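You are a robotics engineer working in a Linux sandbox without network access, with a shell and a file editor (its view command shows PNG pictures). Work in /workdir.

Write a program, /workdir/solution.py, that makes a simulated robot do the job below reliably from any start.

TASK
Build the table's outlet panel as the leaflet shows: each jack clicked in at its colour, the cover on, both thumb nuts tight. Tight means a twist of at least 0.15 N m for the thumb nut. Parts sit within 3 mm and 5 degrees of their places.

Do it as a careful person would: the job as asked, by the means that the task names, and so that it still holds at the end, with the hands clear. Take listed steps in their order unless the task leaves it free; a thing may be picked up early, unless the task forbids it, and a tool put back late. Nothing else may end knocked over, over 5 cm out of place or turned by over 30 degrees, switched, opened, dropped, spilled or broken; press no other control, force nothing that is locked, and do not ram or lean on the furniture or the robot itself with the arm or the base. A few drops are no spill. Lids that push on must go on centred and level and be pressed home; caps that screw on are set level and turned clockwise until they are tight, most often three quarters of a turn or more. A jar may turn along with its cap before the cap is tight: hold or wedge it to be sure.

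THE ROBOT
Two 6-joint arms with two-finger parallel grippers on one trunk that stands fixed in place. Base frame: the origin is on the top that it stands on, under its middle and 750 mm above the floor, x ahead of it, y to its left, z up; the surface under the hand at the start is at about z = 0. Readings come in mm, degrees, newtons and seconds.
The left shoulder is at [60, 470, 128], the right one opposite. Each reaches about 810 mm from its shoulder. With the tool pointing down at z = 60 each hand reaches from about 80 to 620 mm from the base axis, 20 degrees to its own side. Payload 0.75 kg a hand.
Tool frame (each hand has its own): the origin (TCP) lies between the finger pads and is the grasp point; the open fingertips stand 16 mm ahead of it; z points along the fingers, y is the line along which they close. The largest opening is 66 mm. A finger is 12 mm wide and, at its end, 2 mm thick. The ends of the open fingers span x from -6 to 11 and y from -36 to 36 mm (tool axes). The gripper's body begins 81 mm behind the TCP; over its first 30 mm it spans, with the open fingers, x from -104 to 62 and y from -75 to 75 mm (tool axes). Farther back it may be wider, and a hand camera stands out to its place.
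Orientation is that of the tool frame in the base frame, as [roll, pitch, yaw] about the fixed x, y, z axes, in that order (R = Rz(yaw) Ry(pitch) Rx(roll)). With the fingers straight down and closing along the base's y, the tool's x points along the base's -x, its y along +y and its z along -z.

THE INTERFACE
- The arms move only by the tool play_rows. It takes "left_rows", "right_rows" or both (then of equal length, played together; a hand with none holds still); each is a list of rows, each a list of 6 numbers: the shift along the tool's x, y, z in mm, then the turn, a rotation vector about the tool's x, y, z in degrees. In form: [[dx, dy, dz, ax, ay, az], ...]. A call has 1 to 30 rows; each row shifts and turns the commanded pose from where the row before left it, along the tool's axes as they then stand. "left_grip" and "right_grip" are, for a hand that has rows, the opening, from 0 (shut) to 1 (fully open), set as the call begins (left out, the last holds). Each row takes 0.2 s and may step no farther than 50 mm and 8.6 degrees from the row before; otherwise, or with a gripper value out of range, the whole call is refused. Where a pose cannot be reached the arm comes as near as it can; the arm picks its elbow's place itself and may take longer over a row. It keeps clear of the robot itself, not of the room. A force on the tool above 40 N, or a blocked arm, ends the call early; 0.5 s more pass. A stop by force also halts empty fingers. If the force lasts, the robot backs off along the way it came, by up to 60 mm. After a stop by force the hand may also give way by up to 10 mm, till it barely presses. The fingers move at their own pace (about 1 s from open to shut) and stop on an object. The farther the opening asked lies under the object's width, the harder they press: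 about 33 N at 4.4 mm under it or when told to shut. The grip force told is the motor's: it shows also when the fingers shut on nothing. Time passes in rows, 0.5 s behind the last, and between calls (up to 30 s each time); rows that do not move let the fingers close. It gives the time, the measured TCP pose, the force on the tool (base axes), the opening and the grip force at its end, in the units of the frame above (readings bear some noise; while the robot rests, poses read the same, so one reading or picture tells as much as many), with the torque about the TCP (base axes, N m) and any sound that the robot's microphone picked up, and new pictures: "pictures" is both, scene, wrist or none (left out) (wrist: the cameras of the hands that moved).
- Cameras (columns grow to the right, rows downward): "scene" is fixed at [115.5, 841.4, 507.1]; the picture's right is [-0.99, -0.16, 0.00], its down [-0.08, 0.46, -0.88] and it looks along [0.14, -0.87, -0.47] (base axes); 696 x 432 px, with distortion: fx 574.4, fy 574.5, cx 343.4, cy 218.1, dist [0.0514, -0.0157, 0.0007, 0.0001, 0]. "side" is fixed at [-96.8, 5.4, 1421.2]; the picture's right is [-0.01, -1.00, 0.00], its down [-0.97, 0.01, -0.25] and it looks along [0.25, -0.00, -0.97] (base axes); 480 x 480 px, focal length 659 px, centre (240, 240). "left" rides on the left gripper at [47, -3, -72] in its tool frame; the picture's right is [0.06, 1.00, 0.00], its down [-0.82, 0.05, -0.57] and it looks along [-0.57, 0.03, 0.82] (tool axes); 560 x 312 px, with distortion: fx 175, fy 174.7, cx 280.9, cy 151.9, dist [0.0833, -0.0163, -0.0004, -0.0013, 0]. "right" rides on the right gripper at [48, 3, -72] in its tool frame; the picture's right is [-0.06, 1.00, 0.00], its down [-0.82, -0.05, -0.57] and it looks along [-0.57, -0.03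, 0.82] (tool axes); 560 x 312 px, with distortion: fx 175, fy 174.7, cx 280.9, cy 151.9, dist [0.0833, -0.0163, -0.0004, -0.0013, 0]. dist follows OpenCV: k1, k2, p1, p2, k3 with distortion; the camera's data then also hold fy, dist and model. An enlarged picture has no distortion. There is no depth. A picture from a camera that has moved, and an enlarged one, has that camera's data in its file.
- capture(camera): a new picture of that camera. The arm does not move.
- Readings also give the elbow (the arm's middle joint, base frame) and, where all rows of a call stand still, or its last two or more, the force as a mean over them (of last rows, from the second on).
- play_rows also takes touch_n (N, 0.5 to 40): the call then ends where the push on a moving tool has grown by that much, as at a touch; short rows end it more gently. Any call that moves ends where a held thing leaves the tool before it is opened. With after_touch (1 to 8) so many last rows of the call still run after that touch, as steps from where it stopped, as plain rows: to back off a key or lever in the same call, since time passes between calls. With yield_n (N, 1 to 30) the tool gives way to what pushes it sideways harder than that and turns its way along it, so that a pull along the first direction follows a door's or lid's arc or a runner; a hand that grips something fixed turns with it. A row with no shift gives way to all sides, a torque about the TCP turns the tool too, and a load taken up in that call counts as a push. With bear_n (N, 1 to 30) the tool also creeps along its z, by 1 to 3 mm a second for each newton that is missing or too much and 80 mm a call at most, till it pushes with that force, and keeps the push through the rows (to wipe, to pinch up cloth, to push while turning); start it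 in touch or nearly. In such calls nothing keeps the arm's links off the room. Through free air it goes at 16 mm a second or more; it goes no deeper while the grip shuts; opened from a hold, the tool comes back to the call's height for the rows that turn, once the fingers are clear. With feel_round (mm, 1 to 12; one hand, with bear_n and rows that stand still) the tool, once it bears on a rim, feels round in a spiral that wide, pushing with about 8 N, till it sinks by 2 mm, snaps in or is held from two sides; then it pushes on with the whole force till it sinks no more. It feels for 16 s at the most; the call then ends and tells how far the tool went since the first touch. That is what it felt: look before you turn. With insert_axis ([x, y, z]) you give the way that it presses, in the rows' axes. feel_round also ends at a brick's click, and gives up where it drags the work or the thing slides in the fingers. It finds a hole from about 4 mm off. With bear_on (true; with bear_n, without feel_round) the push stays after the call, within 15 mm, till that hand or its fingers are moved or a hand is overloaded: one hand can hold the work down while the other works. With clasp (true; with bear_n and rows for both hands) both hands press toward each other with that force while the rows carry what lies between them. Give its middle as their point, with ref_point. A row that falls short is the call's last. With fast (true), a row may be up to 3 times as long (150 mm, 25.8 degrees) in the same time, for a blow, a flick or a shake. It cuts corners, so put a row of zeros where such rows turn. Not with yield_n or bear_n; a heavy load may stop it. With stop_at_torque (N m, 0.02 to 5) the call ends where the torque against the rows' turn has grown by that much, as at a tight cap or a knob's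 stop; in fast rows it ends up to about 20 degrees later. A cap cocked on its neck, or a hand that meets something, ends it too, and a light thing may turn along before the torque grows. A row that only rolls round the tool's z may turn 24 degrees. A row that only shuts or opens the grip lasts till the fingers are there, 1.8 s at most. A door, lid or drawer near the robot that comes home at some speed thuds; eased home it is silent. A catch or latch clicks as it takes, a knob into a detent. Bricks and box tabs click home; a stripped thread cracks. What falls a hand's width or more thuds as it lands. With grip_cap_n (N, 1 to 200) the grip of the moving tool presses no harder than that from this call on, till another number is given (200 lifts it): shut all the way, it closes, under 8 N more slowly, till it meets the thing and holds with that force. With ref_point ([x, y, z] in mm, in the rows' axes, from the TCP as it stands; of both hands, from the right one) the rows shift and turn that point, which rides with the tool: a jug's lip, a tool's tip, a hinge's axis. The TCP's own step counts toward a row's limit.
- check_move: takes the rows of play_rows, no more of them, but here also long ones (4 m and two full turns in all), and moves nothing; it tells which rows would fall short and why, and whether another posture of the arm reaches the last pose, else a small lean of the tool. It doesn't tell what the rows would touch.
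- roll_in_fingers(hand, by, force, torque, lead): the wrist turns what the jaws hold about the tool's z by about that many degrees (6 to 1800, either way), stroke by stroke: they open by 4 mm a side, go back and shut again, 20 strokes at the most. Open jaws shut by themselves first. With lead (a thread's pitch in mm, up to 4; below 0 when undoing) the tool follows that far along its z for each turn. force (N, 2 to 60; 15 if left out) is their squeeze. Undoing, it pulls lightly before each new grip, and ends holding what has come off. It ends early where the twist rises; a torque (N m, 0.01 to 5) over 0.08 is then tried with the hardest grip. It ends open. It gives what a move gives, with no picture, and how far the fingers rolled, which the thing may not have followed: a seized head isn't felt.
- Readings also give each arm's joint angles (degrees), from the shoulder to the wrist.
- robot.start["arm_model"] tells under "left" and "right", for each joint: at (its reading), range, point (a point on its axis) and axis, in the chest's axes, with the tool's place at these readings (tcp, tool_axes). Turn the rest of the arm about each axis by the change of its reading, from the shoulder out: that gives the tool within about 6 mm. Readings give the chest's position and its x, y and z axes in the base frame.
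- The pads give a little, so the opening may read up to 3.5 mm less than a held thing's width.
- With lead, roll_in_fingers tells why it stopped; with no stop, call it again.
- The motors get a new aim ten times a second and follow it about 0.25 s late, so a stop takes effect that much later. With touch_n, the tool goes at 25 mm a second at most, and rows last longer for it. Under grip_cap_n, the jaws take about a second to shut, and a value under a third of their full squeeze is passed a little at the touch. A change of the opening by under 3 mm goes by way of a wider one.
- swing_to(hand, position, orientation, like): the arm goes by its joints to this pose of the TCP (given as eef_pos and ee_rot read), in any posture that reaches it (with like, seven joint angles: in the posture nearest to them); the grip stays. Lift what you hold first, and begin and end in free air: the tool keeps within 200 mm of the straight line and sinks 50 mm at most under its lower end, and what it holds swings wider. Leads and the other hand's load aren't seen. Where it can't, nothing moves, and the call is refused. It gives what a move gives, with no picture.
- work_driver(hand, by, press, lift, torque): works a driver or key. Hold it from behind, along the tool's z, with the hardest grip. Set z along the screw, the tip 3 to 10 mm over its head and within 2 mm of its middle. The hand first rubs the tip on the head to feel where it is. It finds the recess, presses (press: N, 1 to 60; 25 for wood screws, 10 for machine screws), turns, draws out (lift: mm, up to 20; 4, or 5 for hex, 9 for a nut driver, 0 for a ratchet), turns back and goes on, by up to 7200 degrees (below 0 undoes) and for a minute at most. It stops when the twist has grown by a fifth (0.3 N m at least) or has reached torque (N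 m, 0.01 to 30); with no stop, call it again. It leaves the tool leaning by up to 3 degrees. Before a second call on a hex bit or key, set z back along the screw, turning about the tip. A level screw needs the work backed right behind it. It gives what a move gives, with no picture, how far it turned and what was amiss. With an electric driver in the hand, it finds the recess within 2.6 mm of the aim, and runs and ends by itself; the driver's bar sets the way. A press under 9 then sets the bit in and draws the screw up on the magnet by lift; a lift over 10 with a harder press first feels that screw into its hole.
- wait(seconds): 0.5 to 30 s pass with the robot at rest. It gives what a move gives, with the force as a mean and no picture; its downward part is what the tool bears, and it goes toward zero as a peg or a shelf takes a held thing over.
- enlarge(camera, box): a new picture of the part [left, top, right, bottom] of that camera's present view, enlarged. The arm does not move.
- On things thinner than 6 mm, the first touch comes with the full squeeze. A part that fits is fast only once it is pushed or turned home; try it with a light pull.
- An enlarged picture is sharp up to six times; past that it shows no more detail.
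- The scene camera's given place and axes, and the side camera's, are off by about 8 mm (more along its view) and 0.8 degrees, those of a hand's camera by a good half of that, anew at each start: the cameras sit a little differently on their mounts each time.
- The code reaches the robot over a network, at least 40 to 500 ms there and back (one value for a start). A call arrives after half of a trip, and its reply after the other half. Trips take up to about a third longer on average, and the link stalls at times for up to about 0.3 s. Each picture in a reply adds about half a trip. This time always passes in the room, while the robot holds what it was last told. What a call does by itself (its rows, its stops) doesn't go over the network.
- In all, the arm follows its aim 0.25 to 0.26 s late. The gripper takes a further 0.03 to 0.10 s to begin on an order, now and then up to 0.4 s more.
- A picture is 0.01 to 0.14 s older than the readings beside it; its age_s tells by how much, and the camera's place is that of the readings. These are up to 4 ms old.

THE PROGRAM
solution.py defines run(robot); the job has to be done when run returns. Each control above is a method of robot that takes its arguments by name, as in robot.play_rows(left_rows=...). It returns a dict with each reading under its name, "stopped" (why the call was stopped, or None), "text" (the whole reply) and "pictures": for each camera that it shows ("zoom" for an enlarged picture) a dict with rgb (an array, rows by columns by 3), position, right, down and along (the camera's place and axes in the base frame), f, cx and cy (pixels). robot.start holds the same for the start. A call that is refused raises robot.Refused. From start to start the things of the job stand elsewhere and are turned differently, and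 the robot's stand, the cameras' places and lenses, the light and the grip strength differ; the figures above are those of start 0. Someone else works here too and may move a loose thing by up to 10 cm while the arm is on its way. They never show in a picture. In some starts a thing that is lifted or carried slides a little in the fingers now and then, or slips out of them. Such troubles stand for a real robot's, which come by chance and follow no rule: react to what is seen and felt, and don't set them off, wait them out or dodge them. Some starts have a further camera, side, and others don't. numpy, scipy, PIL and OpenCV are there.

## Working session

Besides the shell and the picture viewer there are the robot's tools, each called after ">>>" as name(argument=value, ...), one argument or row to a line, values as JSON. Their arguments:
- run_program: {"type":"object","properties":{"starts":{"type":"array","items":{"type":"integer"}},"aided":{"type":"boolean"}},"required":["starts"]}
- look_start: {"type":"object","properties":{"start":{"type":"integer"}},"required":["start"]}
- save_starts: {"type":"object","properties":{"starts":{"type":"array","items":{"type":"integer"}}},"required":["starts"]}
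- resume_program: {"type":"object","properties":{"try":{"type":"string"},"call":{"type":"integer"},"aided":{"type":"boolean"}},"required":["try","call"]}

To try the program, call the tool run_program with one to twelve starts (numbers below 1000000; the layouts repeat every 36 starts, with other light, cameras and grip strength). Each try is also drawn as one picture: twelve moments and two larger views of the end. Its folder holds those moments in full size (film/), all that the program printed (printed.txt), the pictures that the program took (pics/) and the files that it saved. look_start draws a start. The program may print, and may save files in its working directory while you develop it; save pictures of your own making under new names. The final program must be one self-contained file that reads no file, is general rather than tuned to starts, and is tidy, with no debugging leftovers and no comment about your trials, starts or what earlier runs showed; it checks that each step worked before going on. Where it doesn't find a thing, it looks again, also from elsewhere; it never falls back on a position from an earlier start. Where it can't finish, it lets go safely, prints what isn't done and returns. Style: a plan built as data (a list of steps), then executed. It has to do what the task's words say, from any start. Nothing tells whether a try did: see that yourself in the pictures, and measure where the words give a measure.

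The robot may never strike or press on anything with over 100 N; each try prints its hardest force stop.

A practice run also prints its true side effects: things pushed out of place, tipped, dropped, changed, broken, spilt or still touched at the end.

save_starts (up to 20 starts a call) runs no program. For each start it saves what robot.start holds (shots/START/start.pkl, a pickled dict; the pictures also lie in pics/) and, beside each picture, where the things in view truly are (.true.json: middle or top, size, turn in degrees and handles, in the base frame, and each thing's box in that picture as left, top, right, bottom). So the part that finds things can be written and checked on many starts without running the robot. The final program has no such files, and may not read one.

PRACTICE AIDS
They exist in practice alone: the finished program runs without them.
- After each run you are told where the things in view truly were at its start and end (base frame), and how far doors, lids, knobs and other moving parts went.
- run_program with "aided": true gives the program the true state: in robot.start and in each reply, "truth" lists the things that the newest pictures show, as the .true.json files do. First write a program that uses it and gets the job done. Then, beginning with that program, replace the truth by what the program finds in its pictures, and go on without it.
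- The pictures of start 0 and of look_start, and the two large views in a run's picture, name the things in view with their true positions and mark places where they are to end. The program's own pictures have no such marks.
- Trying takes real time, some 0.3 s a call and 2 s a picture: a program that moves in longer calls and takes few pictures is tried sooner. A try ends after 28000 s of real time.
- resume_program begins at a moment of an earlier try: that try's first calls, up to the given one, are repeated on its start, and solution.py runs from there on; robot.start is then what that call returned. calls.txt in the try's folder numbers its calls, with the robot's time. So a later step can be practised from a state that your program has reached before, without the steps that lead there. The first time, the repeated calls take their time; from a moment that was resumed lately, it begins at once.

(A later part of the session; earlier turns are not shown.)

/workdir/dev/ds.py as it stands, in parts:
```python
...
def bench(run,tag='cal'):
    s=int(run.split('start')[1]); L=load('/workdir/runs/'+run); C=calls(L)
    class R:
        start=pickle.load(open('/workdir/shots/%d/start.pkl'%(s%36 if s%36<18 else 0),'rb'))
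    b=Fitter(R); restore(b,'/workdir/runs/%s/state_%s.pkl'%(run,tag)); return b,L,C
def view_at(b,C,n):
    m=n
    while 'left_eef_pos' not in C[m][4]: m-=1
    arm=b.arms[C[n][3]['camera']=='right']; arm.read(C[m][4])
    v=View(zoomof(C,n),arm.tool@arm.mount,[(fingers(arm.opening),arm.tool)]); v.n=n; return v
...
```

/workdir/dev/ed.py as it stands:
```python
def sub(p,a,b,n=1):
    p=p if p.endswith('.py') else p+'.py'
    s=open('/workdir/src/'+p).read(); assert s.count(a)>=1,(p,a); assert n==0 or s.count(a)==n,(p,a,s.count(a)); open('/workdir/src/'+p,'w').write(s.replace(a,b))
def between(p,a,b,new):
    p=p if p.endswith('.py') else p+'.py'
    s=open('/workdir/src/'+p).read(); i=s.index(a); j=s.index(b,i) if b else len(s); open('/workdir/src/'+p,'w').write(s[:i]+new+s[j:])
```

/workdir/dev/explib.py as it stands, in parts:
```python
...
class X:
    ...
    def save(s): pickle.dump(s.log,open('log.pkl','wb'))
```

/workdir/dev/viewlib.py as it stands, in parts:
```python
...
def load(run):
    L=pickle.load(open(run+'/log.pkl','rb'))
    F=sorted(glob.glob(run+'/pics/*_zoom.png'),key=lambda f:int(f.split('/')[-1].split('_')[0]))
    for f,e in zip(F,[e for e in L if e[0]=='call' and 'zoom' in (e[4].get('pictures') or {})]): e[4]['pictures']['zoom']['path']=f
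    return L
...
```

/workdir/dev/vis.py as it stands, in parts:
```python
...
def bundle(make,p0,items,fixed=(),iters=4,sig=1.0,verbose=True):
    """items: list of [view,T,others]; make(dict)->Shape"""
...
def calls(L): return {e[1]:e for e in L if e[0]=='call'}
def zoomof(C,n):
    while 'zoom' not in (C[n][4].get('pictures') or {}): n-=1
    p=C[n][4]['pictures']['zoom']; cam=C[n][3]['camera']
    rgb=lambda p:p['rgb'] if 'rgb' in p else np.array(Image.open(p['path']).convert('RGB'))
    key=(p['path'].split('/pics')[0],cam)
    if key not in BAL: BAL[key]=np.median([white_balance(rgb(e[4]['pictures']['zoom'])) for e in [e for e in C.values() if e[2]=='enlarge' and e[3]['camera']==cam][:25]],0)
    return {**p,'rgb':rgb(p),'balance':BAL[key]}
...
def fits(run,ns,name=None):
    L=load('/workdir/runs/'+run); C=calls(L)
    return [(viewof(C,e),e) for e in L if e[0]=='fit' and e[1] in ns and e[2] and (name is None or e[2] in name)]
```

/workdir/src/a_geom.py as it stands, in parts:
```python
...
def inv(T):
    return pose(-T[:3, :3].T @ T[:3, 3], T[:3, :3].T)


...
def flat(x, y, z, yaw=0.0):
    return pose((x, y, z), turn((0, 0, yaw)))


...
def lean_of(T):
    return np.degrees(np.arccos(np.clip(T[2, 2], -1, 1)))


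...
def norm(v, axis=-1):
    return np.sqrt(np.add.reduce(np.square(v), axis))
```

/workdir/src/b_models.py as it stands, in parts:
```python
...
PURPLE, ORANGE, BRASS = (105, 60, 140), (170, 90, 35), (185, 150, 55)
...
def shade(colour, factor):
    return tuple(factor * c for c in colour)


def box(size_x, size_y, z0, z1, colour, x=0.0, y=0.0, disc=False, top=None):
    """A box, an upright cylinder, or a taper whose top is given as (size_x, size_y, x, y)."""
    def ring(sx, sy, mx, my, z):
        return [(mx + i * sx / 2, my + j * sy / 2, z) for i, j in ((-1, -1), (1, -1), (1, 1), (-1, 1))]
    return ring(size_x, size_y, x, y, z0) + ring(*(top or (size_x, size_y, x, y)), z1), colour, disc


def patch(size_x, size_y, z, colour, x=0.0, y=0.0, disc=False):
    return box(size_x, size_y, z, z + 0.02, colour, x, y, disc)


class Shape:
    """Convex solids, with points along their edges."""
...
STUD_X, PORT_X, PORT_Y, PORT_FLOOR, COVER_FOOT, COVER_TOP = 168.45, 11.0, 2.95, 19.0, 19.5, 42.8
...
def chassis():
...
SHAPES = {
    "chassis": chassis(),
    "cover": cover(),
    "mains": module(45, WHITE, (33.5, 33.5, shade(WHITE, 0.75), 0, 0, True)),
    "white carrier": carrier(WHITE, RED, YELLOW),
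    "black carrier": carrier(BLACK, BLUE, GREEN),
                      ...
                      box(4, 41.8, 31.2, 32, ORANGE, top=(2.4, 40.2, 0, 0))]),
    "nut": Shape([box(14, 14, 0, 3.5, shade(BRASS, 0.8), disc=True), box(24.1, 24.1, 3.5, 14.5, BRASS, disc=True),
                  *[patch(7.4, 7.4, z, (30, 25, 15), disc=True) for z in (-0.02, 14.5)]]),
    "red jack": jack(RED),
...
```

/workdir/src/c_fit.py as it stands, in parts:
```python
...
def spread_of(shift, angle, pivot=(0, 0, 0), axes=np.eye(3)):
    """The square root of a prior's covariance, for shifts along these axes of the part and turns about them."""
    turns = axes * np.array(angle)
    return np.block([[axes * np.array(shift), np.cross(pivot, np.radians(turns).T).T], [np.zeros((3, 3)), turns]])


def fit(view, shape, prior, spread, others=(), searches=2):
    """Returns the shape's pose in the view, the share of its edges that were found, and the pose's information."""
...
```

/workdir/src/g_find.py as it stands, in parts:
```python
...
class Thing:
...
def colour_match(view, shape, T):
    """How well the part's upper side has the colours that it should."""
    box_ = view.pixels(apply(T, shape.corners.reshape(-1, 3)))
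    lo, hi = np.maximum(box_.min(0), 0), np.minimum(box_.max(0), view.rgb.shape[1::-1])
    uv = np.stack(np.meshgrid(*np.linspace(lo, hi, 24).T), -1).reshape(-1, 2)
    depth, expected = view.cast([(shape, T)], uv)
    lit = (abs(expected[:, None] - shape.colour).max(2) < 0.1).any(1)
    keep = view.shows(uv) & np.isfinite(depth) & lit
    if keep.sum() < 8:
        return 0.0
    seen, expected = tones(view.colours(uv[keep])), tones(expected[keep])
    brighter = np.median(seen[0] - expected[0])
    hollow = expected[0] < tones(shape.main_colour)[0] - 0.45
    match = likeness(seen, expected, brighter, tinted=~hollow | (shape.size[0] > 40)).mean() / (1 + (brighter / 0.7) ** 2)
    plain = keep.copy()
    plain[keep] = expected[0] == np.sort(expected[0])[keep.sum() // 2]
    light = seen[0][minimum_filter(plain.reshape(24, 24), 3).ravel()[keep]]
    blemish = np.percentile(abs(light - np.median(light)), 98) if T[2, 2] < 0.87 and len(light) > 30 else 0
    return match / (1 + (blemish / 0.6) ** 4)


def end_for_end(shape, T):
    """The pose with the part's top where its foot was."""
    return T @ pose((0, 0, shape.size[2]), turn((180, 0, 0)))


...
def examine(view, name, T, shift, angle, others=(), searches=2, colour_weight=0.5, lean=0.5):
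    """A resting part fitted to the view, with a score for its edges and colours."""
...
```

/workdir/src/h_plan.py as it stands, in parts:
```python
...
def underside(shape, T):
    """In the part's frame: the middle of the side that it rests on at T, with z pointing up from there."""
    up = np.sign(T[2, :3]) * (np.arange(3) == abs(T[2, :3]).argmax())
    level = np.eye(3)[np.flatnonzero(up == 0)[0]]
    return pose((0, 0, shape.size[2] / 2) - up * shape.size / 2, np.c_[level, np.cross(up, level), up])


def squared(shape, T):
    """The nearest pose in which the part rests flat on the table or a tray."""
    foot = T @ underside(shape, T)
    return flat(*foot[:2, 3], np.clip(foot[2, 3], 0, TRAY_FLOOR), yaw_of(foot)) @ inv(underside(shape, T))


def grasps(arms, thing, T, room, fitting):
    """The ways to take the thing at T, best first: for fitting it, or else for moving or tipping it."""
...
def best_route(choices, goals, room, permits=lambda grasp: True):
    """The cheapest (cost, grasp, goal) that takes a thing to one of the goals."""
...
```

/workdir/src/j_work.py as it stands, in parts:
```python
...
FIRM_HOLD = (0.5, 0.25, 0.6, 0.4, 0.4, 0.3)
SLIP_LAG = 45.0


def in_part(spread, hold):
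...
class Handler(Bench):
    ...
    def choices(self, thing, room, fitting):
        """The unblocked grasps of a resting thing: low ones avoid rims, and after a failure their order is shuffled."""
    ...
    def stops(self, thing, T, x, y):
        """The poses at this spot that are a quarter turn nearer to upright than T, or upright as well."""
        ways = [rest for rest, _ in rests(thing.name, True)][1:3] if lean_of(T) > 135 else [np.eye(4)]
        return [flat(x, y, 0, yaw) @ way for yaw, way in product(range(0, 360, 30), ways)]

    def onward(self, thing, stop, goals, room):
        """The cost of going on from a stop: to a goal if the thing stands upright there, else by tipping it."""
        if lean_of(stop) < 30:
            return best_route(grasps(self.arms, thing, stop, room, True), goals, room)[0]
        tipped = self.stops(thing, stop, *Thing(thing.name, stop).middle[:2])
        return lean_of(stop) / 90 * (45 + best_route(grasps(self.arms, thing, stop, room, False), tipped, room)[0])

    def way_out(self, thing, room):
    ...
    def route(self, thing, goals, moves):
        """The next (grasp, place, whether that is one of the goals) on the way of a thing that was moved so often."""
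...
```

View /tmp/a.png

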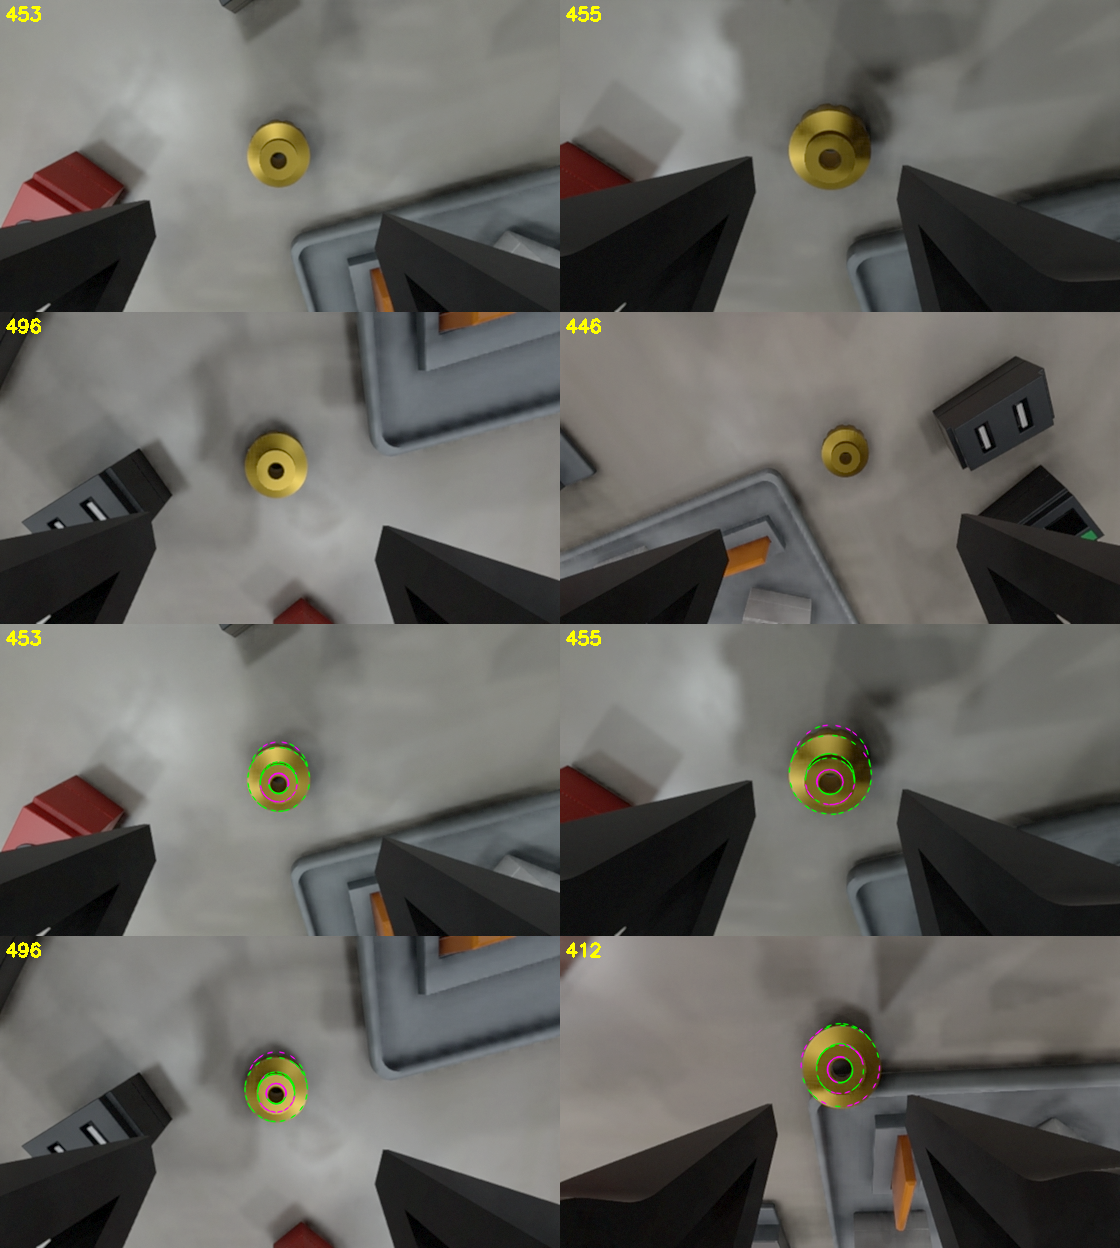

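```bash
cd /workdir/dev; cat > t119.py <<'E'
from ds import *
import time
b,L,C=bench('035_start32','15')
F=[e for e in L if e[0]=='fit' and e[1]==455 and e[2]=='nut']; T=F[0][5][0]
print(T.round(2))
nuts=[t for t in b.things if t.name=='nut']; print([(t.name,t.T[:3,3].round()) for t in b.things if norm(t.T[:2,3]-(210,0))<120])
t=Thing('nut',squared(SHAPES['nut'],T)); b.things.append(t)
b.clutter=lambda p:0.; b.permits=lambda g,T:True
room=b.room(t); goals=[b.chassis.T@flat(-STUD_X,0,COVER_TOP,k) for k in (0,120,240)]
ch=b.choices(t,room,False); print(len(ch),[(g.arm.hand[0],round(lean_of(t.T@g.hold)-180),round(g.cost)) for g in ch[:60]])
for stop in b.stops(t,t.T,210,0):
    c,g,_=best_route(ch,[stop],room)
    print(round(lean_of(stop)),c, b.onward(t,stop,goals,room) if g else None)
as_it=inv(underside(t.shape,t.T))
for yaw in range(0,360,60):
    stop=flat(210,0,0,yaw)@as_it; c,g,_=best_route(ch,[stop],room); print(180,c,b.onward(t,stop,goals,room))
for m in range(3):
    g,goal,last=b.route(t,goals,m); print(m,g.arm.hand,round(lean_of(t.T@g.hold)-180),lean_of(goal))
E
python3 t119.py; sed -n 1,75p ../src/b_models.py
```

```text
[[ -0.94   0.33  -0.   210.52]
 [  0.33   0.94  -0.     2.  ]
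 [ -0.    -0.    -1.    17.53]
 [  0.     0.     0.     1.  ]]
[('fuse', array([209., -91.,  -1.])), ('charger', array([142.,   7.,   1.])), ('black carrier', array([122.,  77.,  -0.])), ('barrier', array([296.,  31.,   3.]))]
41 [('l', 0, 4), ('r', 0, 4), ('l', 0, 4), ('r', 0, 4), ('l', 0, 5), ('l', 0, 5), ('r', 0, 5), ('l', -10, 7), ('r', -10, 7), ('l', -10, 7), ('r', -10, 7), ('l', -10, 7), ('r', -10, 7), ('l', -10, 7), ('r', -10, 7), ('l', -10, 7), ('l', -10, 7), ('r', -10, 7), ('l', -10, 9), ('l', -10, 9), ('r', -10, 9), ('l', -20, 10), ('l', -20, 10), ('l', -20, 10), ('r', -20, 10), ('l', -20, 10), ('r', -20, 10), ('l', -20, 10), ('r', -20, 10), ('r', -20, 12), ('l', -20, 13), ('l', -20, 14), ('r', -30, 14), ('l', -30, 14), ('l', -30, 16), ('r', -30, 16), ('l', -30, 17), ('r', -40, 20), ('r', -45, 26), ('r', -50, 33), ('l', -40, 33)]
90 inf None
90 inf None
90 inf None
90 inf None
90 inf None
90 inf None
90 inf None
90 inf None
90 inf None
90 53.14300302413615 inf
90 inf None
90 inf None
90 inf None
90 inf None
90 inf None
90 inf None
90 inf None
90 inf None
90 inf None
90 inf None
90 inf None
90 inf None
90 inf None
90 inf None
180 9.324044767706198 inf
180 9.324044767706198 180.32643499151078
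180 9.324044767706198 193.59344018340363
180 9.324044767706198 inf
180 9.324044767706198 inf
180 9.324044767706198 inf
0 left 0 180.0
1 left 0 180.0
2 left 0 180.0
# ---------------------------------------------------------------- shapes of the parts
# A part's origin is the middle of its foot; x runs along the panel, y across it, z up.

WHITE, GREY, BLACK, DARK = (200, 200, 195), (150, 153, 155), (42, 44, 48), (10, 10, 10)
RED, YELLOW, BLUE, GREEN = (165, 48, 44), (185, 158, 42), (48, 85, 150), (42, 120, 58)
PURPLE, ORANGE, BRASS = (105, 60, 140), (170, 90, 35), (185, 150, 55)
STEEL, ALUMINIUM, SLATE, TABLE = (150, 152, 155), (185, 192, 200), (85, 90, 95), (125, 122, 115)


def shade(colour, factor):
    return tuple(factor * c for c in colour)


def box(size_x, size_y, z0, z1, colour, x=0.0, y=0.0, disc=False, top=None):
    """A box, an upright cylinder, or a taper whose top is given as (size_x, size_y, x, y)."""
    def ring(sx, sy, mx, my, z):
        return [(mx + i * sx / 2, my + j * sy / 2, z) for i, j in ((-1, -1), (1, -1), (1, 1), (-1, 1))]
    return ring(size_x, size_y, x, y, z0) + ring(*(top or (size_x, size_y, x, y)), z1), colour, disc


def patch(size_x, size_y, z, colour, x=0.0, y=0.0, disc=False):
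    return box(size_x, size_y, z, z + 0.02, colour, x, y, disc)


class Shape:
    """Convex solids, with points along their edges."""

    def __init__(self, solids, spacing=1.0):
        self.corners, self.colour, self.disc = (np.array([s[i] for s in solids]) for i in range(3))
        self.lo, self.hi = self.corners.min(1), self.corners.max(1)
        self.size = self.hi.max(0) - self.lo.min(0)
        self.main_colour = self.colour[(self.hi - self.lo).prod(1).argmax()]
        faces = self.corners[:, [(0, 1, 4), (1, 2, 5), (2, 3, 6), (3, 0, 7), (0, 2, 1), (4, 5, 6)]]
        self.normals = np.cross(faces[:, :, 1] - faces[:, :, 0], faces[:, :, 2] - faces[:, :, 0])
        self.normals /= norm(self.normals)[..., None]
        self.levels = (self.normals * faces[:, :, 0]).sum(-1)
        self.spacing = spacing
        runs = [run for k in range(len(solids)) for run in self._runs(k)]
        self.points, self.tangents = (np.concatenate([r[i] for r in runs]) for i in (0, 1))
        self.run = np.concatenate([np.full(len(r[0]), i) for i, r in enumerate(runs)])

    def _line(self, a, b):
        n = max(1, int(norm(b - a) / self.spacing + 0.37))
        return a + np.outer((np.arange(n) + 0.5) / n, b - a), np.tile((b - a) / norm(b - a), (n, 1))

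    def _runs(self, k):
        corners, lo, hi = self.corners[k], self.lo[k], self.hi[k]
        solid = hi[2] - lo[2] > 0.1
        for first in (4, 0) if solid else (4,):
            if self.disc[k]:
                for a in np.linspace(0, 2 * np.pi, 48, endpoint=False).reshape(16, 3):
                    c, s = np.cos(a), np.sin(a)
                    yield (corners[first:first + 4].mean(0) + np.c_[c, s, 0 * a] * (hi[0] - lo[0]) / 2,
                           np.c_[-s, c, 0 * a])
                continue
            for i in range(4):
                yield self._line(corners[first + i], corners[first + (i + 1) % 4])
                if first == 0:
                    yield self._line(corners[i], corners[i + 4])

    def edges(self, eye):
        """Edge points, their tangents and run numbers, with the cylinders' outlines seen from eye."""
        parts = [(self.points, self.tangents, self.run)]
        for k in np.flatnonzero(self.disc & (self.hi[:, 2] - self.lo[:, 2] > 3)):
            mid, r = (self.lo[k] + self.hi[k])[:2] / 2, (self.hi[k, 0] - self.lo[k, 0]) / 2
            away = eye[:2] - mid
            if norm(away) > 1.5 * r:
                for sign in (-1, 1):
                    a = np.arctan2(away[1], away[0]) + sign * np.arccos(r / norm(away))
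                    foot = mid + r * np.array([np.cos(a), np.sin(a)])
                    p, t = self._line(np.r_[foot, self.lo[k, 2]], np.r_[foot, self.hi[k, 2]])
                    parts.append((p, t, np.full(len(p), self.run[-1] + len(parts))))
        return (np.concatenate([p[i] for p in parts]) for i in range(3))

    def cast(self, eye, rays, up):
```

```bash
cd /workdir/dev; cat > t120.py <<'E'
from vis import *
run='035_start32'; L=load('/workdir/runs/'+run); C=calls(L); ims=[]
for n in (455,453,496,412,410,420,419,446,448,450,467,533):
    while 'zoom' not in (C[n][4].get('pictures') or {}): n-=1
    F=[e for e in L if e[0]=='fit' and e[1]==n and e[2]=='nut']
    im=(255*(zoomof(C,n)['rgb']/255.)**.7).astype(np.uint8)
    hsv=cv2.cvtColor(im,cv2.COLOR_RGB2HSV); m=(hsv[...,0]>18)&(hsv[...,0]<32)&(hsv[...,1]>90)
    m=cv2.GaussianBlur(np.float32(m),(0,0),10); y,x=np.unravel_index(m.argmax(),m.shape)
    im=np.pad(im,((60,60),(60,60),(0,0)))[y:y+120,x:x+120]; im=cv2.resize(im,(300,300),interpolation=cv2.INTER_CUBIC); cv2.putText(im,str(n),(5,20),0,.6,(255,255,0),2); ims.append(im)
Image.fromarray(np.vstack([np.hstack(ims[i:i+4]) for i in range(0,12,4)])).save('/tmp/a.png')
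E
python3 t120.py; cat vis.py | head -60; cat ../src/c_fit.py | sed -n 60,207p
```

```text
import glob
note=lambda *a:None
for f in sorted(glob.glob('/workdir/src/[a-y]*_*.py')): exec(compile(open(f).read().replace('self.count = len(members)','self.count = len(members); self.dbg=(keep,mean,normal)'),f,'exec'))
from viewlib import *
np.set_printoptions(suppress=True,linewidth=200,precision=2)
def campose(p): return pose(p['position'],Rotation.from_matrix(np.c_[p['right'],p['down'],p['along']]).as_matrix())
def undist(p):
    if 'dist' not in p: return p
    K=np.array([[p['f'],0,p['cx']-.5],[0,p['fy'],p['cy']-.5],[0,0,1]]); K2=K.copy(); K2[1,1]=p['f']
    q=dict(p); q['rgb']=cv2.undistort(p['rgb'],K,np.array(p['dist']),None,K2); return q
def draw(view,bodies,sc=2,img=None,col=(0,255,0),gamma=0.7):
    if img is None: img=cv2.resize((255*(view.rgb/255.)**gamma).astype(np.uint8),None,fx=sc,fy=sc,interpolation=cv2.INTER_CUBIC)
    for k,(sh,T) in enumerate(bodies):
        e=Edges(view,sh,T,bodies[:k]+bodies[k+1:],1)
        if not e.count: continue
        s,t=e.peaks()
        for uv,n,ss,tt in zip(e.uv,e.normal,s,t):
            d=np.array([n[1],-n[0]])*2.5
            a,b=[tuple(np.round(((uv+x*d+.5)*sc-.5)*16).astype(int)) for x in(-1,1)]
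            cv2.line(img,a,b,col if tt>.4 and abs(ss)<1.1 else (255,0,255),1,cv2.LINE_AA,4)
    return img
def bundle(make,p0,items,fixed=(),iters=4,sig=1.0,verbose=True):
    """items: list of [view,T,others]; make(dict)->Shape"""
    p=dict(p0); names=[k for k in p if k not in fixed]; n=len(names)
    for it in range(iters):
        sh=make(p); alt=[make({**p,k:p[k]+1e-4}) for k in names]
        H=np.eye(n)/sig**2; g=np.array([(p0[k]-p[k])/sig**2 for k in names]); back=[]; rs=[]
        for item in items:
            v,T,oth=item[:3]
            e=Edges(v,sh,T,oth,2 if it<2 else 1)
            if e.count<8: back.append(None); continue
            keep,mean,normal=e.dbg; eye=apply(inv(T),v.camera[:3,3])
            b=v.pixels(apply(T,next(sh.edges(eye))[keep]))
            Jp=[]
            for a in alt:
                pa=next(a.edges(eye))
                Jp.append(mean(((v.pixels(apply(T,pa[keep]))-b)*normal).sum(1))/1e-4)
            Jp=np.array(Jp).T; s,t=e.peaks(); w=e.weight*t/(1+(s/(1.5 if it<2 else 1))**2)**2*4
            A=e.jacobian.T@(e.jacobian*w[:,None])+np.eye(6)*(item[3] if len(item)>3 else 1e-2); B=e.jacobian.T@(Jp*w[:,None]); a=e.jacobian.T@(w*s)
            H+=Jp.T@(Jp*w[:,None])-B.T@np.linalg.solve(A,B); g+=Jp.T@(w*s)-B.T@np.linalg.solve(A,a); back.append((A,B,a)); rs.append(np.sqrt((w*s*s).sum()/w.sum()))
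        d=np.linalg.solve(H,g)
        for k,x in zip(names,d): p[k]+=x
        for item,b in zip(items,back):
            if b: item[1]=item[1]@step(np.linalg.solve(b[0],b[2]-b[1]@d))
    sd=np.sqrt(np.diag(np.linalg.inv(H)))
    if verbose: print('rms %.2f'%np.mean(rs),' '.join('%s=%.2f(%.2f)'%(k,p[k],s) for k,s in zip(names,sd)))
    return p
def darkmask(v,top=110):
    dark=cv2.GaussianBlur(v.rgb.max(2),(0,0),2)<32; dark[:top]=0
    dark=cv2.dilate(cv2.morphologyEx(dark.astype(np.uint8),cv2.MORPH_OPEN,np.ones((9,9))),np.ones((7,7))); v.free[dark>0]=0
    v.free[cv2.dilate((v.rgb.max(2)==0).astype(np.uint8),np.ones((5,5)))>0]=0
def calls(L): return {e[1]:e for e in L if e[0]=='call'}
def zoomof(C,n):
    while 'zoom' not in (C[n][4].get('pictures') or {}): n-=1
    p=C[n][4]['pictures']['zoom']; cam=C[n][3]['camera']
    rgb=lambda p:p['rgb'] if 'rgb' in p else np.array(Image.open(p['path']).convert('RGB'))
    key=(p['path'].split('/pics')[0],cam)
    if key not in BAL: BAL[key]=np.median([white_balance(rgb(e[4]['pictures']['zoom'])) for e in [e for e in C.values() if e[2]=='enlarge' and e[3]['camera']==cam][:25]],0)
    return {**p,'rgb':rgb(p),'balance':BAL[key]}
BAL={}
            for corners in apply(T, shape.corners):
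                cv2.fillConvexPoly(self.clear, cv2.convexHull(self.pixels(corners).astype(np.int32)), 0)
        self.clear = cv2.erode(self.clear, np.ones((5, 5), np.uint8))

    @cached_property
    def gain(self):
        """The factor that makes the picture's light like that of the table's colour."""
        some = self.smooth[self.clear > 0][::37]
        plain = some[np.ptp(log_colour(some), axis=1) < 0.35].mean(1)
        return float(np.mean(TABLE) / (np.percentile(plain, 65) if len(plain) > 100 else 100))

    def colours(self, pixels):
        return sample(self.smooth, pixels) * self.gain

    def shows(self, pixels, held=False):
        return sample(self.free if held else self.clear, pixels, cv2.INTER_NEAREST, cv2.BORDER_CONSTANT) > 0

    def together_with(self, other):
        """A view with only the edges that both show at the same place: those of a thing in the fingers."""
        both = View(self.picture, self.camera, self.fingers)
        both.layers.append(other.smooth)
        return both


class Roughness(Pinhole):
    """How strong a view's edges are; NaN where it shows nothing."""

    def __init__(self, view):
        super().__init__(view.camera, view.f, view.centre)
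        grey = cv2.GaussianBlur(log_colour(view.smooth).mean(2), (0, 0), 0.8)
        self.image = np.where(view.clear > 0, np.hypot(*np.gradient(grey)), np.float32(np.nan))

    def at(self, points):
        return sample(self.image, self.pixels(points))


class Edges:
    """Short stretches of a shape's visible edges, and how edge-like the picture is across each."""
    GRID = 0.5

    def __init__(self, view, shape, T, others, reach):
        points, tangents, run = shape.edges(apply(inv(T), view.camera[:3, 3]))
        world = apply(T, points)
        uv = view.pixels(world)
        depth = (world - view.camera[:3, 3]) @ view.camera[:3, 2]
        held = len(view.layers) > 1
        keep = np.flatnonzero(view.shows(uv, held) & (depth > 20))
        self.count = 0
        if len(keep) < 8:
            return
        bodies = [(shape, T)] + list(others) + (view.fingers if held else [])
        keep = keep[view.cast(bodies, uv[keep])[0] > depth[keep] - 0.4]
        along = view.pixels(world[keep] + 0.1 * tangents[keep] @ T[:3, :3].T) - uv[keep]
        length = norm(along) * 10 * shape.spacing
        normal = along[:, ::-1] * (1, -1) / (norm(along)[:, None] + 1e-9)
        sides = [view.cast(bodies, uv[keep] + s * normal) for s in (-0.6, 0.6)]
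        contrast = log_colour(sides[1][1]) - log_colour(sides[0][1])
        backdrop = np.isinf(sides[0][0]) | np.isinf(sides[1][0])
        real = ((norm(contrast) > 0.05) | backdrop) & (length > 0.3 * shape.spacing * view.f / depth[keep])
        if real.sum() < 8:
            return
        keep, length, normal, contrast, backdrop = (a[real] for a in (keep, length, normal, contrast, backdrop))
        key = run[keep] * 10000 + (np.cumsum(length) / 14).astype(int)
        firsts = np.flatnonzero(np.diff(key, prepend=-1))
        members = np.diff(firsts, append=len(key))

        def mean(values):
            return np.add.reduceat(values, firsts) / members.reshape((-1,) + (1,) * (values.ndim - 1))

        self.offsets = np.arange(-np.ceil(reach) - 2, np.ceil(reach) + 2.01, self.GRID)
        across = uv[keep, None] + self.offsets[None, :, None] * normal[:, None]
        contrast, backdrop = mean(contrast), mean(backdrop * 1.0) > 0
        sure = norm(contrast) > np.where(backdrop, np.inf if held else 0.9, 0.5)
        self.strength = np.inf
        for layer in view.layers:
            profile = mean(sample(layer, across, cv2.INTER_CUBIC))
            level = gaussian_filter1d(profile, 8 / self.GRID, axis=1, mode="nearest") if reach > 2 else profile.mean(1)[:, None]
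            slope = np.gradient(profile, self.GRID, axis=1) / (level + 12)
            signed = np.einsum("gkc,gc->gk", slope, contrast / (norm(contrast)[:, None] + 1e-9))
            strength = np.where(sure[:, None], np.maximum(signed, -0.15 * signed), 0.7 * norm(slope))
            self.strength = np.minimum(self.strength, strength)
        self.strength *= mean(view.shows(across, held) * 1.0) > 0.7
        self.weight = np.minimum(mean(length) * members / 14, 1.0) * np.where(sure | (backdrop & held), 1.0, 0.5)
        self.pixels_per_mm = view.f / np.median(depth[keep])
        moves = [(view.pixels(apply(T @ step(0.01 * e), points[keep])) - uv[keep]) * 100 for e in np.eye(6)]
        self.jacobian = mean(np.stack([(m * normal).sum(1) for m in moves], 1))
        self.uv, self.normal, self.points = mean(uv[keep]), mean(normal), mean(points[keep])
        self.count = len(members)

    def search(self, mean, spread, rng):
        """The move of the shape, drawn from a prior, under which its edges lie best on the picture's."""
        good = self.strength / (self.strength + 0.06)
        good = np.maximum(good - 0.7 * gaussian_filter1d(good, 6 / self.GRID, axis=1), 0)
        rows, whiten = np.arange(self.count, dtype=np.float32), np.linalg.inv(spread)
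        best, cloud = mean[None], mean + rng.standard_normal((1500, 6)) @ spread.T
        for blur in self.offsets[-1] * np.array([0.12, 0.08, 0.05, 0.03, 0.02, 0.01]):
            blur = max(blur, 0.4)
            smooth = gaussian_filter1d(good, blur / self.GRID, axis=1, output=np.float32)
            cloud = np.vstack([best, cloud])
            at = np.float32(cloud / self.GRID) @ np.float32(self.jacobian.T) - np.float32(self.offsets[0] / self.GRID)
            value = cv2.remap(smooth, at, np.tile(rows, (len(at), 1)), cv2.INTER_NEAREST) @ self.weight / self.weight.sum()
            value -= 0.002 * (((cloud - mean) @ whiten.T) ** 2).sum(1)
            best = cloud[np.argsort(-value)[:25]]
            info = self.jacobian.T @ self.jacobian / self.count / (1.2 * blur) ** 2 * 6 + 2 * whiten.T @ whiten
            cloud = np.repeat(best, 40, 0) + rng.standard_normal((1000, 6)) @ np.linalg.inv(np.linalg.cholesky(info))
        return best[0]

    def peaks(self):
        """Where the nearest clear edge lies across each stretch, and how far it is to be trusted."""
        at = (self.strength * np.exp(-0.5 * (self.offsets / (0.5 * self.offsets[-1])) ** 2))[:, 2:-2].argmax(1) + 2
        rows = np.arange(self.count)
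        at += np.argmax([self.strength[rows, at + k] for k in (-1, 0, 1)], 0) - 1
        a, b, c = (self.strength[rows, at + k] for k in (-1, 0, 1))
        shift = self.offsets[at] + self.GRID * np.clip(0.5 * (a - c) / np.minimum(a - 2 * b + c, -1e-9), -1, 1)
        return shift, (b >= a) * (b >= c) * b ** 2 / (b ** 2 + 0.035 ** 2)


def spread_of(shift, angle, pivot=(0, 0, 0), axes=np.eye(3)):
    """The square root of a prior's covariance, for shifts along these axes of the part and turns about them."""
    turns = axes * np.array(angle)
    return np.block([[axes * np.array(shift), np.cross(pivot, np.radians(turns).T).T], [np.zeros((3, 3)), turns]])


def fit(view, shape, prior, spread, others=(), searches=2):
    """Returns the shape's pose in the view, the share of its edges that were found, and the pose's information."""
    T, rng, whiten = prior, np.random.default_rng(0), np.linalg.inv(spread)
    for k in range(searches):
        probe = Edges(view, shape, T, others, 1)
        if probe.count < 4:
            return prior, 0.0, np.zeros((6, 6))
        narrow = spread * 0.4 ** k
        reach = np.clip(2.5 * np.percentile(norm(probe.jacobian @ narrow), 80), 4, 60)
        T = T @ step(Edges(view, shape, T, others, reach).search(np.zeros(6), narrow, rng))
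    for reach in (2, 1, 1):
        edges = Edges(view, shape, T, others, reach)
        if edges.count < 4:
            return prior, 0.0, np.zeros((6, 6))
        shift, trust = edges.peaks()
        J, move, drift = edges.jacobian, np.zeros(6), step_of(inv(prior) @ T)
        for scale in (1.5, 1.0, 0.7, 0.7):
            w = edges.weight * trust / (1 + ((shift - J @ move) / scale) ** 2) ** 2 / 0.7 ** 2
            info = J.T @ (J * w[:, None])
            move = np.linalg.solve(info + whiten.T @ whiten, J.T @ (w * shift) - whiten.T @ whiten @ drift)
        T = T @ step(move)
    found = (edges.weight * trust * (abs(shift - J @ move) < max(1.1, 0.45 * edges.pixels_per_mm))).sum() / edges.weight.sum()
    return T, found, info
```

View /tmp/a.png

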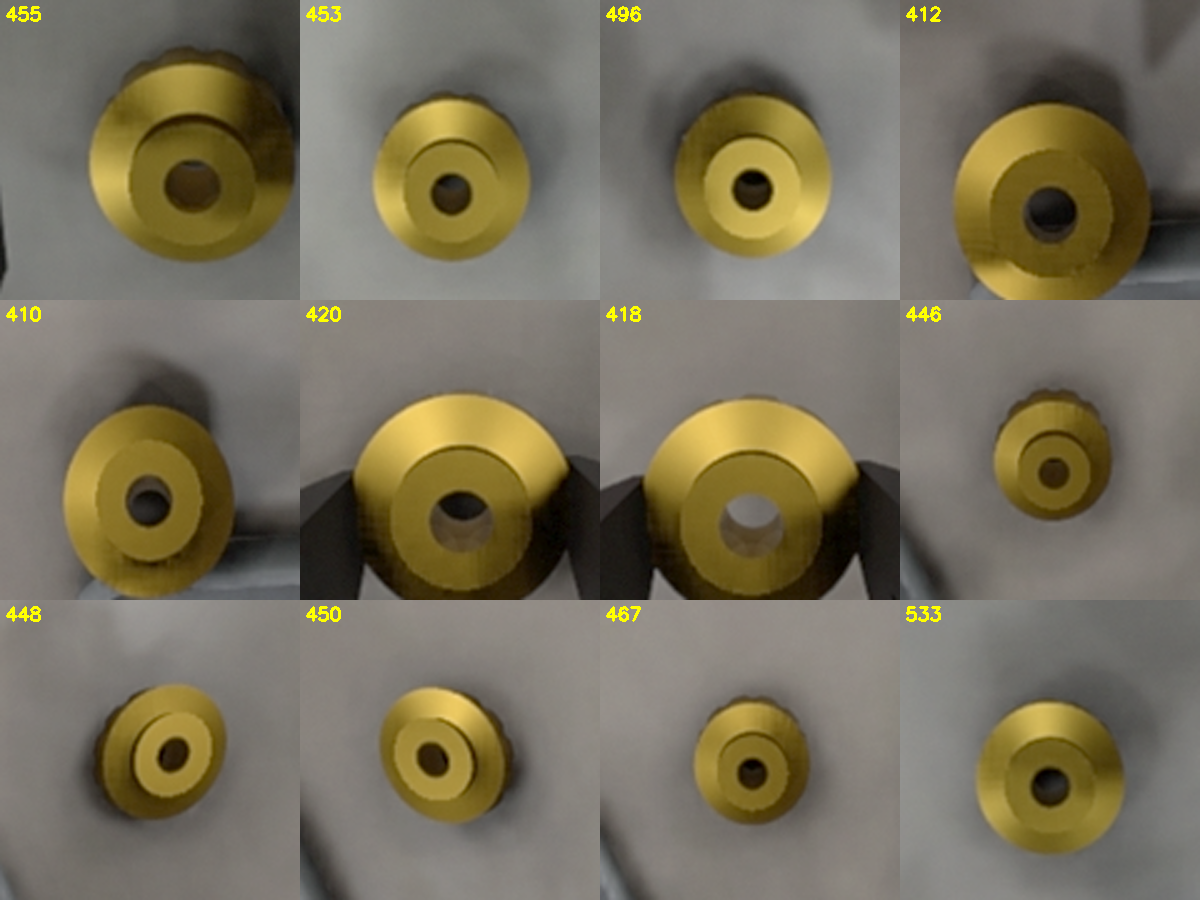

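```bash
cd /workdir/dev; cp -r ../src /tmp/src_bak14; cat > t121.py <<'E'
from ds import *
b,L,C=bench('035_start32','15')
def make(p): return Shape([box(p['c'],p['c'],0,p['z'],shade(BRASS,0.8),disc=True),box(24.1,24.1,p['z'],14.5,BRASS,disc=True),patch(p['h'],p['h'],-0.02,(30,25,15),disc=True),patch(7.4,7.4,14.5,(30,25,15),disc=True)])
items=[]
for n in (455,453,496,412,410,446,448,450,467,533):
    F=[e for e in L if e[0]=='fit' and e[1]==n and e[2]=='nut' and lean_of(e[5][0])>135]
    if not F: F=[e for e in L if e[0]=='fit' and e[1]==450 and e[2]=='nut' and lean_of(e[5][0])>135]
    T=max(F,key=lambda e:e[5][1])[5][0]; v=view_at(b,C,n)
    T=fit(v,make(dict(c=13.5,z=5,h=6)),T,spread_of((2,2,3),(3,3,1)),searches=3)[0]
    items.append([v,T,[]])
p=bundle(make,dict(c=13.5,z=5.,h=6.),items,iters=6)
old=SHAPES['nut']
for nm,sh in (('old',old),('hole',make(dict(c=14,z=3.5,h=6.1))),('hole+c',make(dict(c=p['c'],z=3.5,h=p['h']))),('all',make(p))):
    SHAPES['nut']=sh
    print(nm)
    print('  found',[ '%.2f'%examine(v,'nut',T,2,2,colour_weight=0).score for v,T,_ in items])
    print('  colour',[ '%.2f'%colour_match(v,sh,T) for v,T,_ in items])
    print('  as upright',[ '%.2f'%examine(v,'nut',end_for_end(sh,T),2,2,colour_weight=0).score for v,T,_ in items])
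    print('  colour',[ '%.2f'%colour_match(v,sh,end_for_end(sh,T)) for v,T,_ in items])
print([(round(lean_of(T)),T[:3,3].round(1)) for _,T,_ in items])
E
python3 t121.py; sed -n 75,100p ../src/b_models.py
```

```text
rms 0.22 c=14.32(0.06) z=5.39(0.18) h=6.29(0.04)
old
  found ['0.74', '0.70', '0.69', '0.64', '0.67', '0.80', '0.74', '0.71', '0.75', '0.69']
  colour ['0.03', '0.43', '0.16', '0.08', '0.07', '0.07', '0.23', '0.10', '0.09', '0.14']
  as upright ['0.44', '0.61', '0.59', '0.49', '0.62', '0.55', '0.58', '0.56', '0.63', '0.58']
  colour ['0.36', '0.58', '0.60', '0.04', '0.08', '0.33', '0.51', '0.60', '0.41', '0.50']
hole
  found ['0.85', '0.91', '0.92', '0.89', '0.90', '0.93', '0.92', '0.93', '0.93', '0.94']
  colour ['0.03', '0.45', '0.17', '0.08', '0.07', '0.08', '0.23', '0.10', '0.09', '0.15']
  as upright ['0.44', '0.61', '0.59', '0.49', '0.62', '0.55', '0.58', '0.56', '0.63', '0.58']
  colour ['0.36', '0.58', '0.60', '0.04', '0.08', '0.33', '0.51', '0.60', '0.41', '0.50']
hole+c
  found ['0.88', '0.93', '0.90', '0.97', '0.98', '0.91', '0.94', '0.94', '0.93', '0.95']
  colour ['0.02', '0.46', '0.17', '0.08', '0.07', '0.06', '0.26', '0.12', '0.08', '0.14']
  as upright ['0.44', '0.61', '0.59', '0.49', '0.62', '0.55', '0.58', '0.56', '0.63', '0.58']
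  colour ['0.36', '0.58', '0.60', '0.04', '0.08', '0.33', '0.51', '0.60', '0.41', '0.50']
all
  found ['0.95', '0.96', '0.96', '0.97', '0.98', '0.99', '0.97', '0.97', '0.97', '0.94']
  colour ['0.03', '0.48', '0.15', '0.08', '0.07', '0.05', '0.27', '0.15', '0.06', '0.14']
  as upright ['0.53', '0.58', '0.59', '0.49', '0.65', '0.55', '0.53', '0.58', '0.62', '0.56']
  colour ['0.36', '0.58', '0.59', '0.04', '0.08', '0.32', '0.51', '0.61', '0.40', '0.50']
[(178, array([210.5,   2.1,  18.9])), (178, array([210.5,   2. ,  20.5])), (178, array([212.3,   2.3,  20.8])), (145, array([231.1,   8.6,  24.1])), (146, array([231.7,   8.1,  25.3])), (178, array([211.4,  -1.1,  22.3])), (178, array([214.5,   0.7,  22.7])), (178, array([210.2,   2.3,  22.5])), (178, array([211.7,   0.7,  22.6])), (179, array([211. ,   1.7,  21.6]))]
    def cast(self, eye, rays, up):
        """For each ray: how far it is to the first surface, and the colour expected there under light from above."""
        slope = (self.normals.transpose(1, 0, 2) @ rays.T).astype(np.float32) + 1e-9
        t = (self.levels - self.normals @ eye).T[..., None].astype(np.float32) / slope
        near, far = np.where(slope < 0, t, -np.inf), np.where(slope > 0, t, np.inf)
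        for k in np.flatnonzero(self.disc):
            off = eye[:2] - (self.lo[k] + self.hi[k])[:2] / 2
            a, b = (rays[:, :2] ** 2).sum(1) + 1e-12, rays[:, :2] @ off
            root = b ** 2 - a * (off @ off - ((self.hi[k, 0] - self.lo[k, 0]) / 2) ** 2)
            half = np.sqrt(np.maximum(root, 0))
            near[:4, k], far[:4, k] = np.where(root > 0, (-b - half) / a, np.inf), (half - b) / a
        enter = near.max(0)
        enter[(enter > far.min(0)) | (enter < 0)] = np.inf
        first, each = enter.argmin(0), np.arange(len(rays))
        lit = self.normals[first, near[:, first, each].argmax(0)] @ up > 0.95 * abs(up).max()
        return enter[first, each], self.colour[first] * np.where(lit, 1.0, 0.55)[:, None]


MODULE_TOP, SHOULDER, BAY_FLOOR, BAY_TOP, STUD_TOP = 36.5, 32.0, 8.0, 19.7, 54.0
FINGER_TIP, FINGER_X = 16.0, 3.5
STUD_X, PORT_X, PORT_Y, PORT_FLOOR, COVER_FOOT, COVER_TOP = 168.45, 11.0, 2.95, 19.0, 19.5, 42.8


def block(size_x, size_y, height, colour):
    """A box with a chamfered foot."""
    return [box(size_x - 2, size_y - 2, 0, 1, shade(colour, 0.6), top=(size_x, size_y, 0, 0)),
```

```bash
cd /workdir/dev; cat > /tmp/e.py <<'E'
from ed import *
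sub('b_models','''    "nut": Shape([box(14, 14, 0, 3.5, shade(BRASS, 0.8), disc=True), box(24.1, 24.1, 3.5, 14.5, BRASS, disc=True),
                  *[patch(7.4, 7.4, z, (30, 25, 15), disc=True) for z in (-0.02, 14.5)]]),''','''    "nut": Shape([box(14.3, 14.3, 0, 3.5, shade(BRASS, 0.8), disc=True), box(24.1, 24.1, 3.5, 14.5, BRASS, disc=True),
                  *[patch(bore, bore, z, (30, 25, 15), disc=True) for bore, z in ((6.3, -0.02), (7.4, 14.5))]]),''')
sub('g_find','''    blemish = np.percentile(abs(light - np.median(light)), 98) if T[2, 2] < 0.87 and len(light) > 30 else 0
''','''    shows_bare_side = T[2, 2] < 0.87 and len(light) > 30 and not shape.disc.all()
    blemish = np.percentile(abs(light - np.median(light)), 98) if shows_bare_side else 0
''')
sub('j_work','''        return lean_of(stop) / 90 * (45 + best_route(grasps(self.arms, thing, stop, room, False), tipped, room)[0])
''','''        cost = 45 + best_route(grasps(self.arms, thing, stop, room, False), tipped, room)[0]
        if thing.overturned:
            return cost + SECOND_TIP if lean_of(stop) > 135 else min(cost, SECOND_TIP)
        return cost
''')
sub('j_work','''SLIP_LAG = 45.0
''','''SLIP_LAG = 45.0
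SECOND_TIP = 145.0  # the cost of turning a lying thing round and tipping it then
''')
E
PYTHONPATH=. python3 /tmp/e.py; python3 t119.py | tail -9; python3 t121.py | sed -n 1,6p; cat logger.py | head -50; grep -l "reloc nut" ../runs/03[0-5]*/notes.txt ../runs/02[5-9]*/notes.txt | head -30; grep -h "ROUTE nut" ../runs/0[23]*/notes.txt | grep -v "lean 0 0" | head -20
```

```text
180 9.324044767706198 inf
180 9.324044767706198 235.1632174957554
180 9.324044767706198 241.79672009170181
180 9.324044767706198 inf
180 9.324044767706198 inf
180 9.324044767706198 inf
0 right -50 90.0
1 right -50 90.0
2 right -50 90.0
rms 0.22 c=14.32(0.06) z=5.39(0.18) h=6.29(0.04)
old
  found ['0.87', '0.93', '0.90', '0.97', '0.97', '0.91', '0.94', '0.94', '0.93', '0.94']
  colour ['0.49', '0.70', '0.57', '0.36', '0.45', '0.45', '0.50', '0.61', '0.53', '0.59']
  as upright ['0.44', '0.61', '0.59', '0.49', '0.62', '0.55', '0.58', '0.56', '0.63', '0.58']
  colour ['0.36', '0.58', '0.60', '0.28', '0.36', '0.33', '0.51', '0.60', '0.41', '0.50']
import pickle, time, traceback, json, glob, os
np.set_printoptions(suppress=True,linewidth=200,precision=1)
LOG=[]; NOTES=[]; PX=[None]
class Proxy:
    def __init__(s,r): s.r=r; s.start=r.start; s.Refused=r.Refused; s.n=0; s.t=0; PX[0]=s
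    def __getattr__(s,name):
        f=getattr(s.r,name)
        def g(**k):
            r=f(**k); s.n+=1; s.t=r.get('time_s',s.t)
            LOG.append(('call',s.n,name,k,{**r,'pictures':{c:{a:b for a,b in p.items() if a!='rgb'} for c,p in (r.get('pictures') or {}).items()}}))
            snd=[(a,b) for a,b in r.items() if 'sound' in a or 'heard' in a or 'micro' in a]+[l for l in r.get('text','').split('\n') if 'click' in l or 'thud' in l or 'crack' in l]
            if r.get('stopped') or snd: note('reply',name,r.get('stopped'),snd)
            return r
        return g
def note(*a):
    NOTES.append('%d %.0f '%(PX[0].n,PX[0].t)+' '.join(('%.1f'%x if isinstance(x,float) else str(x)) for x in a)); open('notes.txt','a').write(NOTES[-1]+'\n')
_fit=fit
def fit(view,shape,prior,spread,others=(),searches=2):
    r=_fit(view,shape,prior,spread,others,searches)
    nm=lambda sh:([n for n,s in SHAPES.items() if s is sh]+[None])[0]
    LOG.append(('fit',PX[0].n,nm(shape),view.camera,prior,r,spread,[(nm(s),T) for s,T in others],[(-2*s.corners[0,4:,1].max(),T) for s,T in view.fingers],searches)); return r
def save(): pickle.dump(LOG,open('log.pkl','wb'))
NAMES={'outlet chassis':'chassis','outlet cover':'cover','barrier':'barrier','end block':'end block','mains module':'mains','fuse module':'fuse','charger module':'charger','video module':'video','blank module':'blank'}
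def start_no(): return int(os.getcwd().split('start')[-1].split('_')[0])
def truth(s):
    th={}
    for f in sorted(glob.glob(f'/workdir/shots/{s%36}/pics/*.true.json'),key=lambda f:'side' not in f):
        for t in json.load(open(f))['things']: th.setdefault((t['name'],tuple(t['centre'])),t)
    out=[]; car=['white carrier','black carrier']; jk=['red jack','yellow jack','blue jack']
    for t in th.values():
        n=NAMES.get(t['name']) or (car.pop(0) if 'carrier' in t['name'] else jk.pop(0))
        out.append((n,flat(*t['centre'][:2],t['foot_top_z'][0],t['yaw']),t['tilt']))
    return out
def dump(b,tag):
    st=dict(n=PX[0].n,place=b.calibration.place,arms=[{k:v for k,v in a.__dict__.items() if k not in('robot','kin','reply','leaflet')} for a in b.arms],things=[(t.name,t.T,t.fitted) for t in b.things],chassis=b.chassis.T,busy=b.arms.index(b.busy) if b.busy else None)
    pickle.dump(st,open('state_%s.pkl'%tag,'wb')); note('state',tag)
def restore(b,path):
    st=pickle.load(open(path,'rb')); b.calibration.place=st['place']
    for a,d in zip(b.arms,st['arms']): a.__dict__.update(d)
    b.things=[]
    for n,T,f in st['things']: b.things.append(Thing(n,T)); b.things[-1].fitted=f
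    b.chassis=Thing('chassis',st['chassis']); b.busy=None if st['busy'] is None else b.arms[st['busy']]
../runs/030_start18/notes.txt
../runs/030_start19/notes.txt
../runs/030_start20/notes.txt
../runs/030_start21/notes.txt
../runs/030_start22/notes.txt
../runs/030_start23/notes.txt
../runs/030_start45/notes.txt
../runs/030_start47/notes.txt
../runs/031_start37/notes.txt
../runs/031_start41/notes.txt
../runs/031_start42/notes.txt
../runs/031_start44/notes.txt
../runs/031_start46/notes.txt
../runs/031_start48/notes.txt
../runs/031_start49/notes.txt
../runs/031_start50/notes.txt
../runs/031_start53/notes.txt
../runs/031_start55/notes.txt
../runs/031_start58/notes.txt
../runs/031_start81/notes.txt
../runs/032_start49/notes.txt
../runs/032_start55/notes.txt
../runs/035_start32/notes.txt
../runs/026_start14/notes.txt
../runs/026_start6/notes.txt
../runs/026_start7/notes.txt
../runs/027_start10/notes.txt
../runs/027_start12/notes.txt
../runs/027_start16/notes.txt
../runs/027_start17/notes.txt
830 1309 ROUTE nut right 0 24.1 6 True [ 406.7 -183.7]
1039 1752 ROUTE nut right 0 24.1 6 False [170.   0.]
1064 1798 ROUTE nut left 0 24.1 8 True [405.7 152.6]
690 1108 ROUTE nut right 0 24.1 6 True [ 451.8 -195.6]
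847 1430 ROUTE nut right 0 24.1 7 False [170.   0.]
874 1472 ROUTE nut left 0 24.1 8 True [407.8 138. ]
1107 1716 ROUTE nut right 0 24.1 6 True [ 401.5 -197.2]
1171 1833 ROUTE nut right 0 24.1 3 True [ 397.4 -198. ]
1185 1859 ROUTE nut right 0 24.1 0 True [ 397.5 -197.7]
1198 1883 ROUTE nut right 0 24.1 -7 True [ 397.5 -197.8]
1212 1911 ROUTE nut right 0 24.1 -14 True [ 397.  -197.7]
1232 1945 ROUTE nut right 0 24.1 -16 True [ 396.8 -197.8]
1246 1968 ROUTE nut right 0 24.1 -20 True [ 397.  -197.7]
738 1488 ROUTE nut right 0 24.1 6 True [ 403.6 -237.9]
892 1868 ROUTE nut right 0 24.1 6 False [170.   0.]
917 1922 ROUTE nut left 0 24.1 8 True [402.9  98.3]
714 1442 ROUTE nut right 0 24.1 7 True [ 353.  -239.2]
893 1892 ROUTE nut right 0 24.1 6 False [150.   0.]
919 1948 ROUTE nut left 0 24.1 8 True [352.3  97. ]
970 1470 ROUTE nut right 0 24.1 6 True [ 435.7 -184.2]
```

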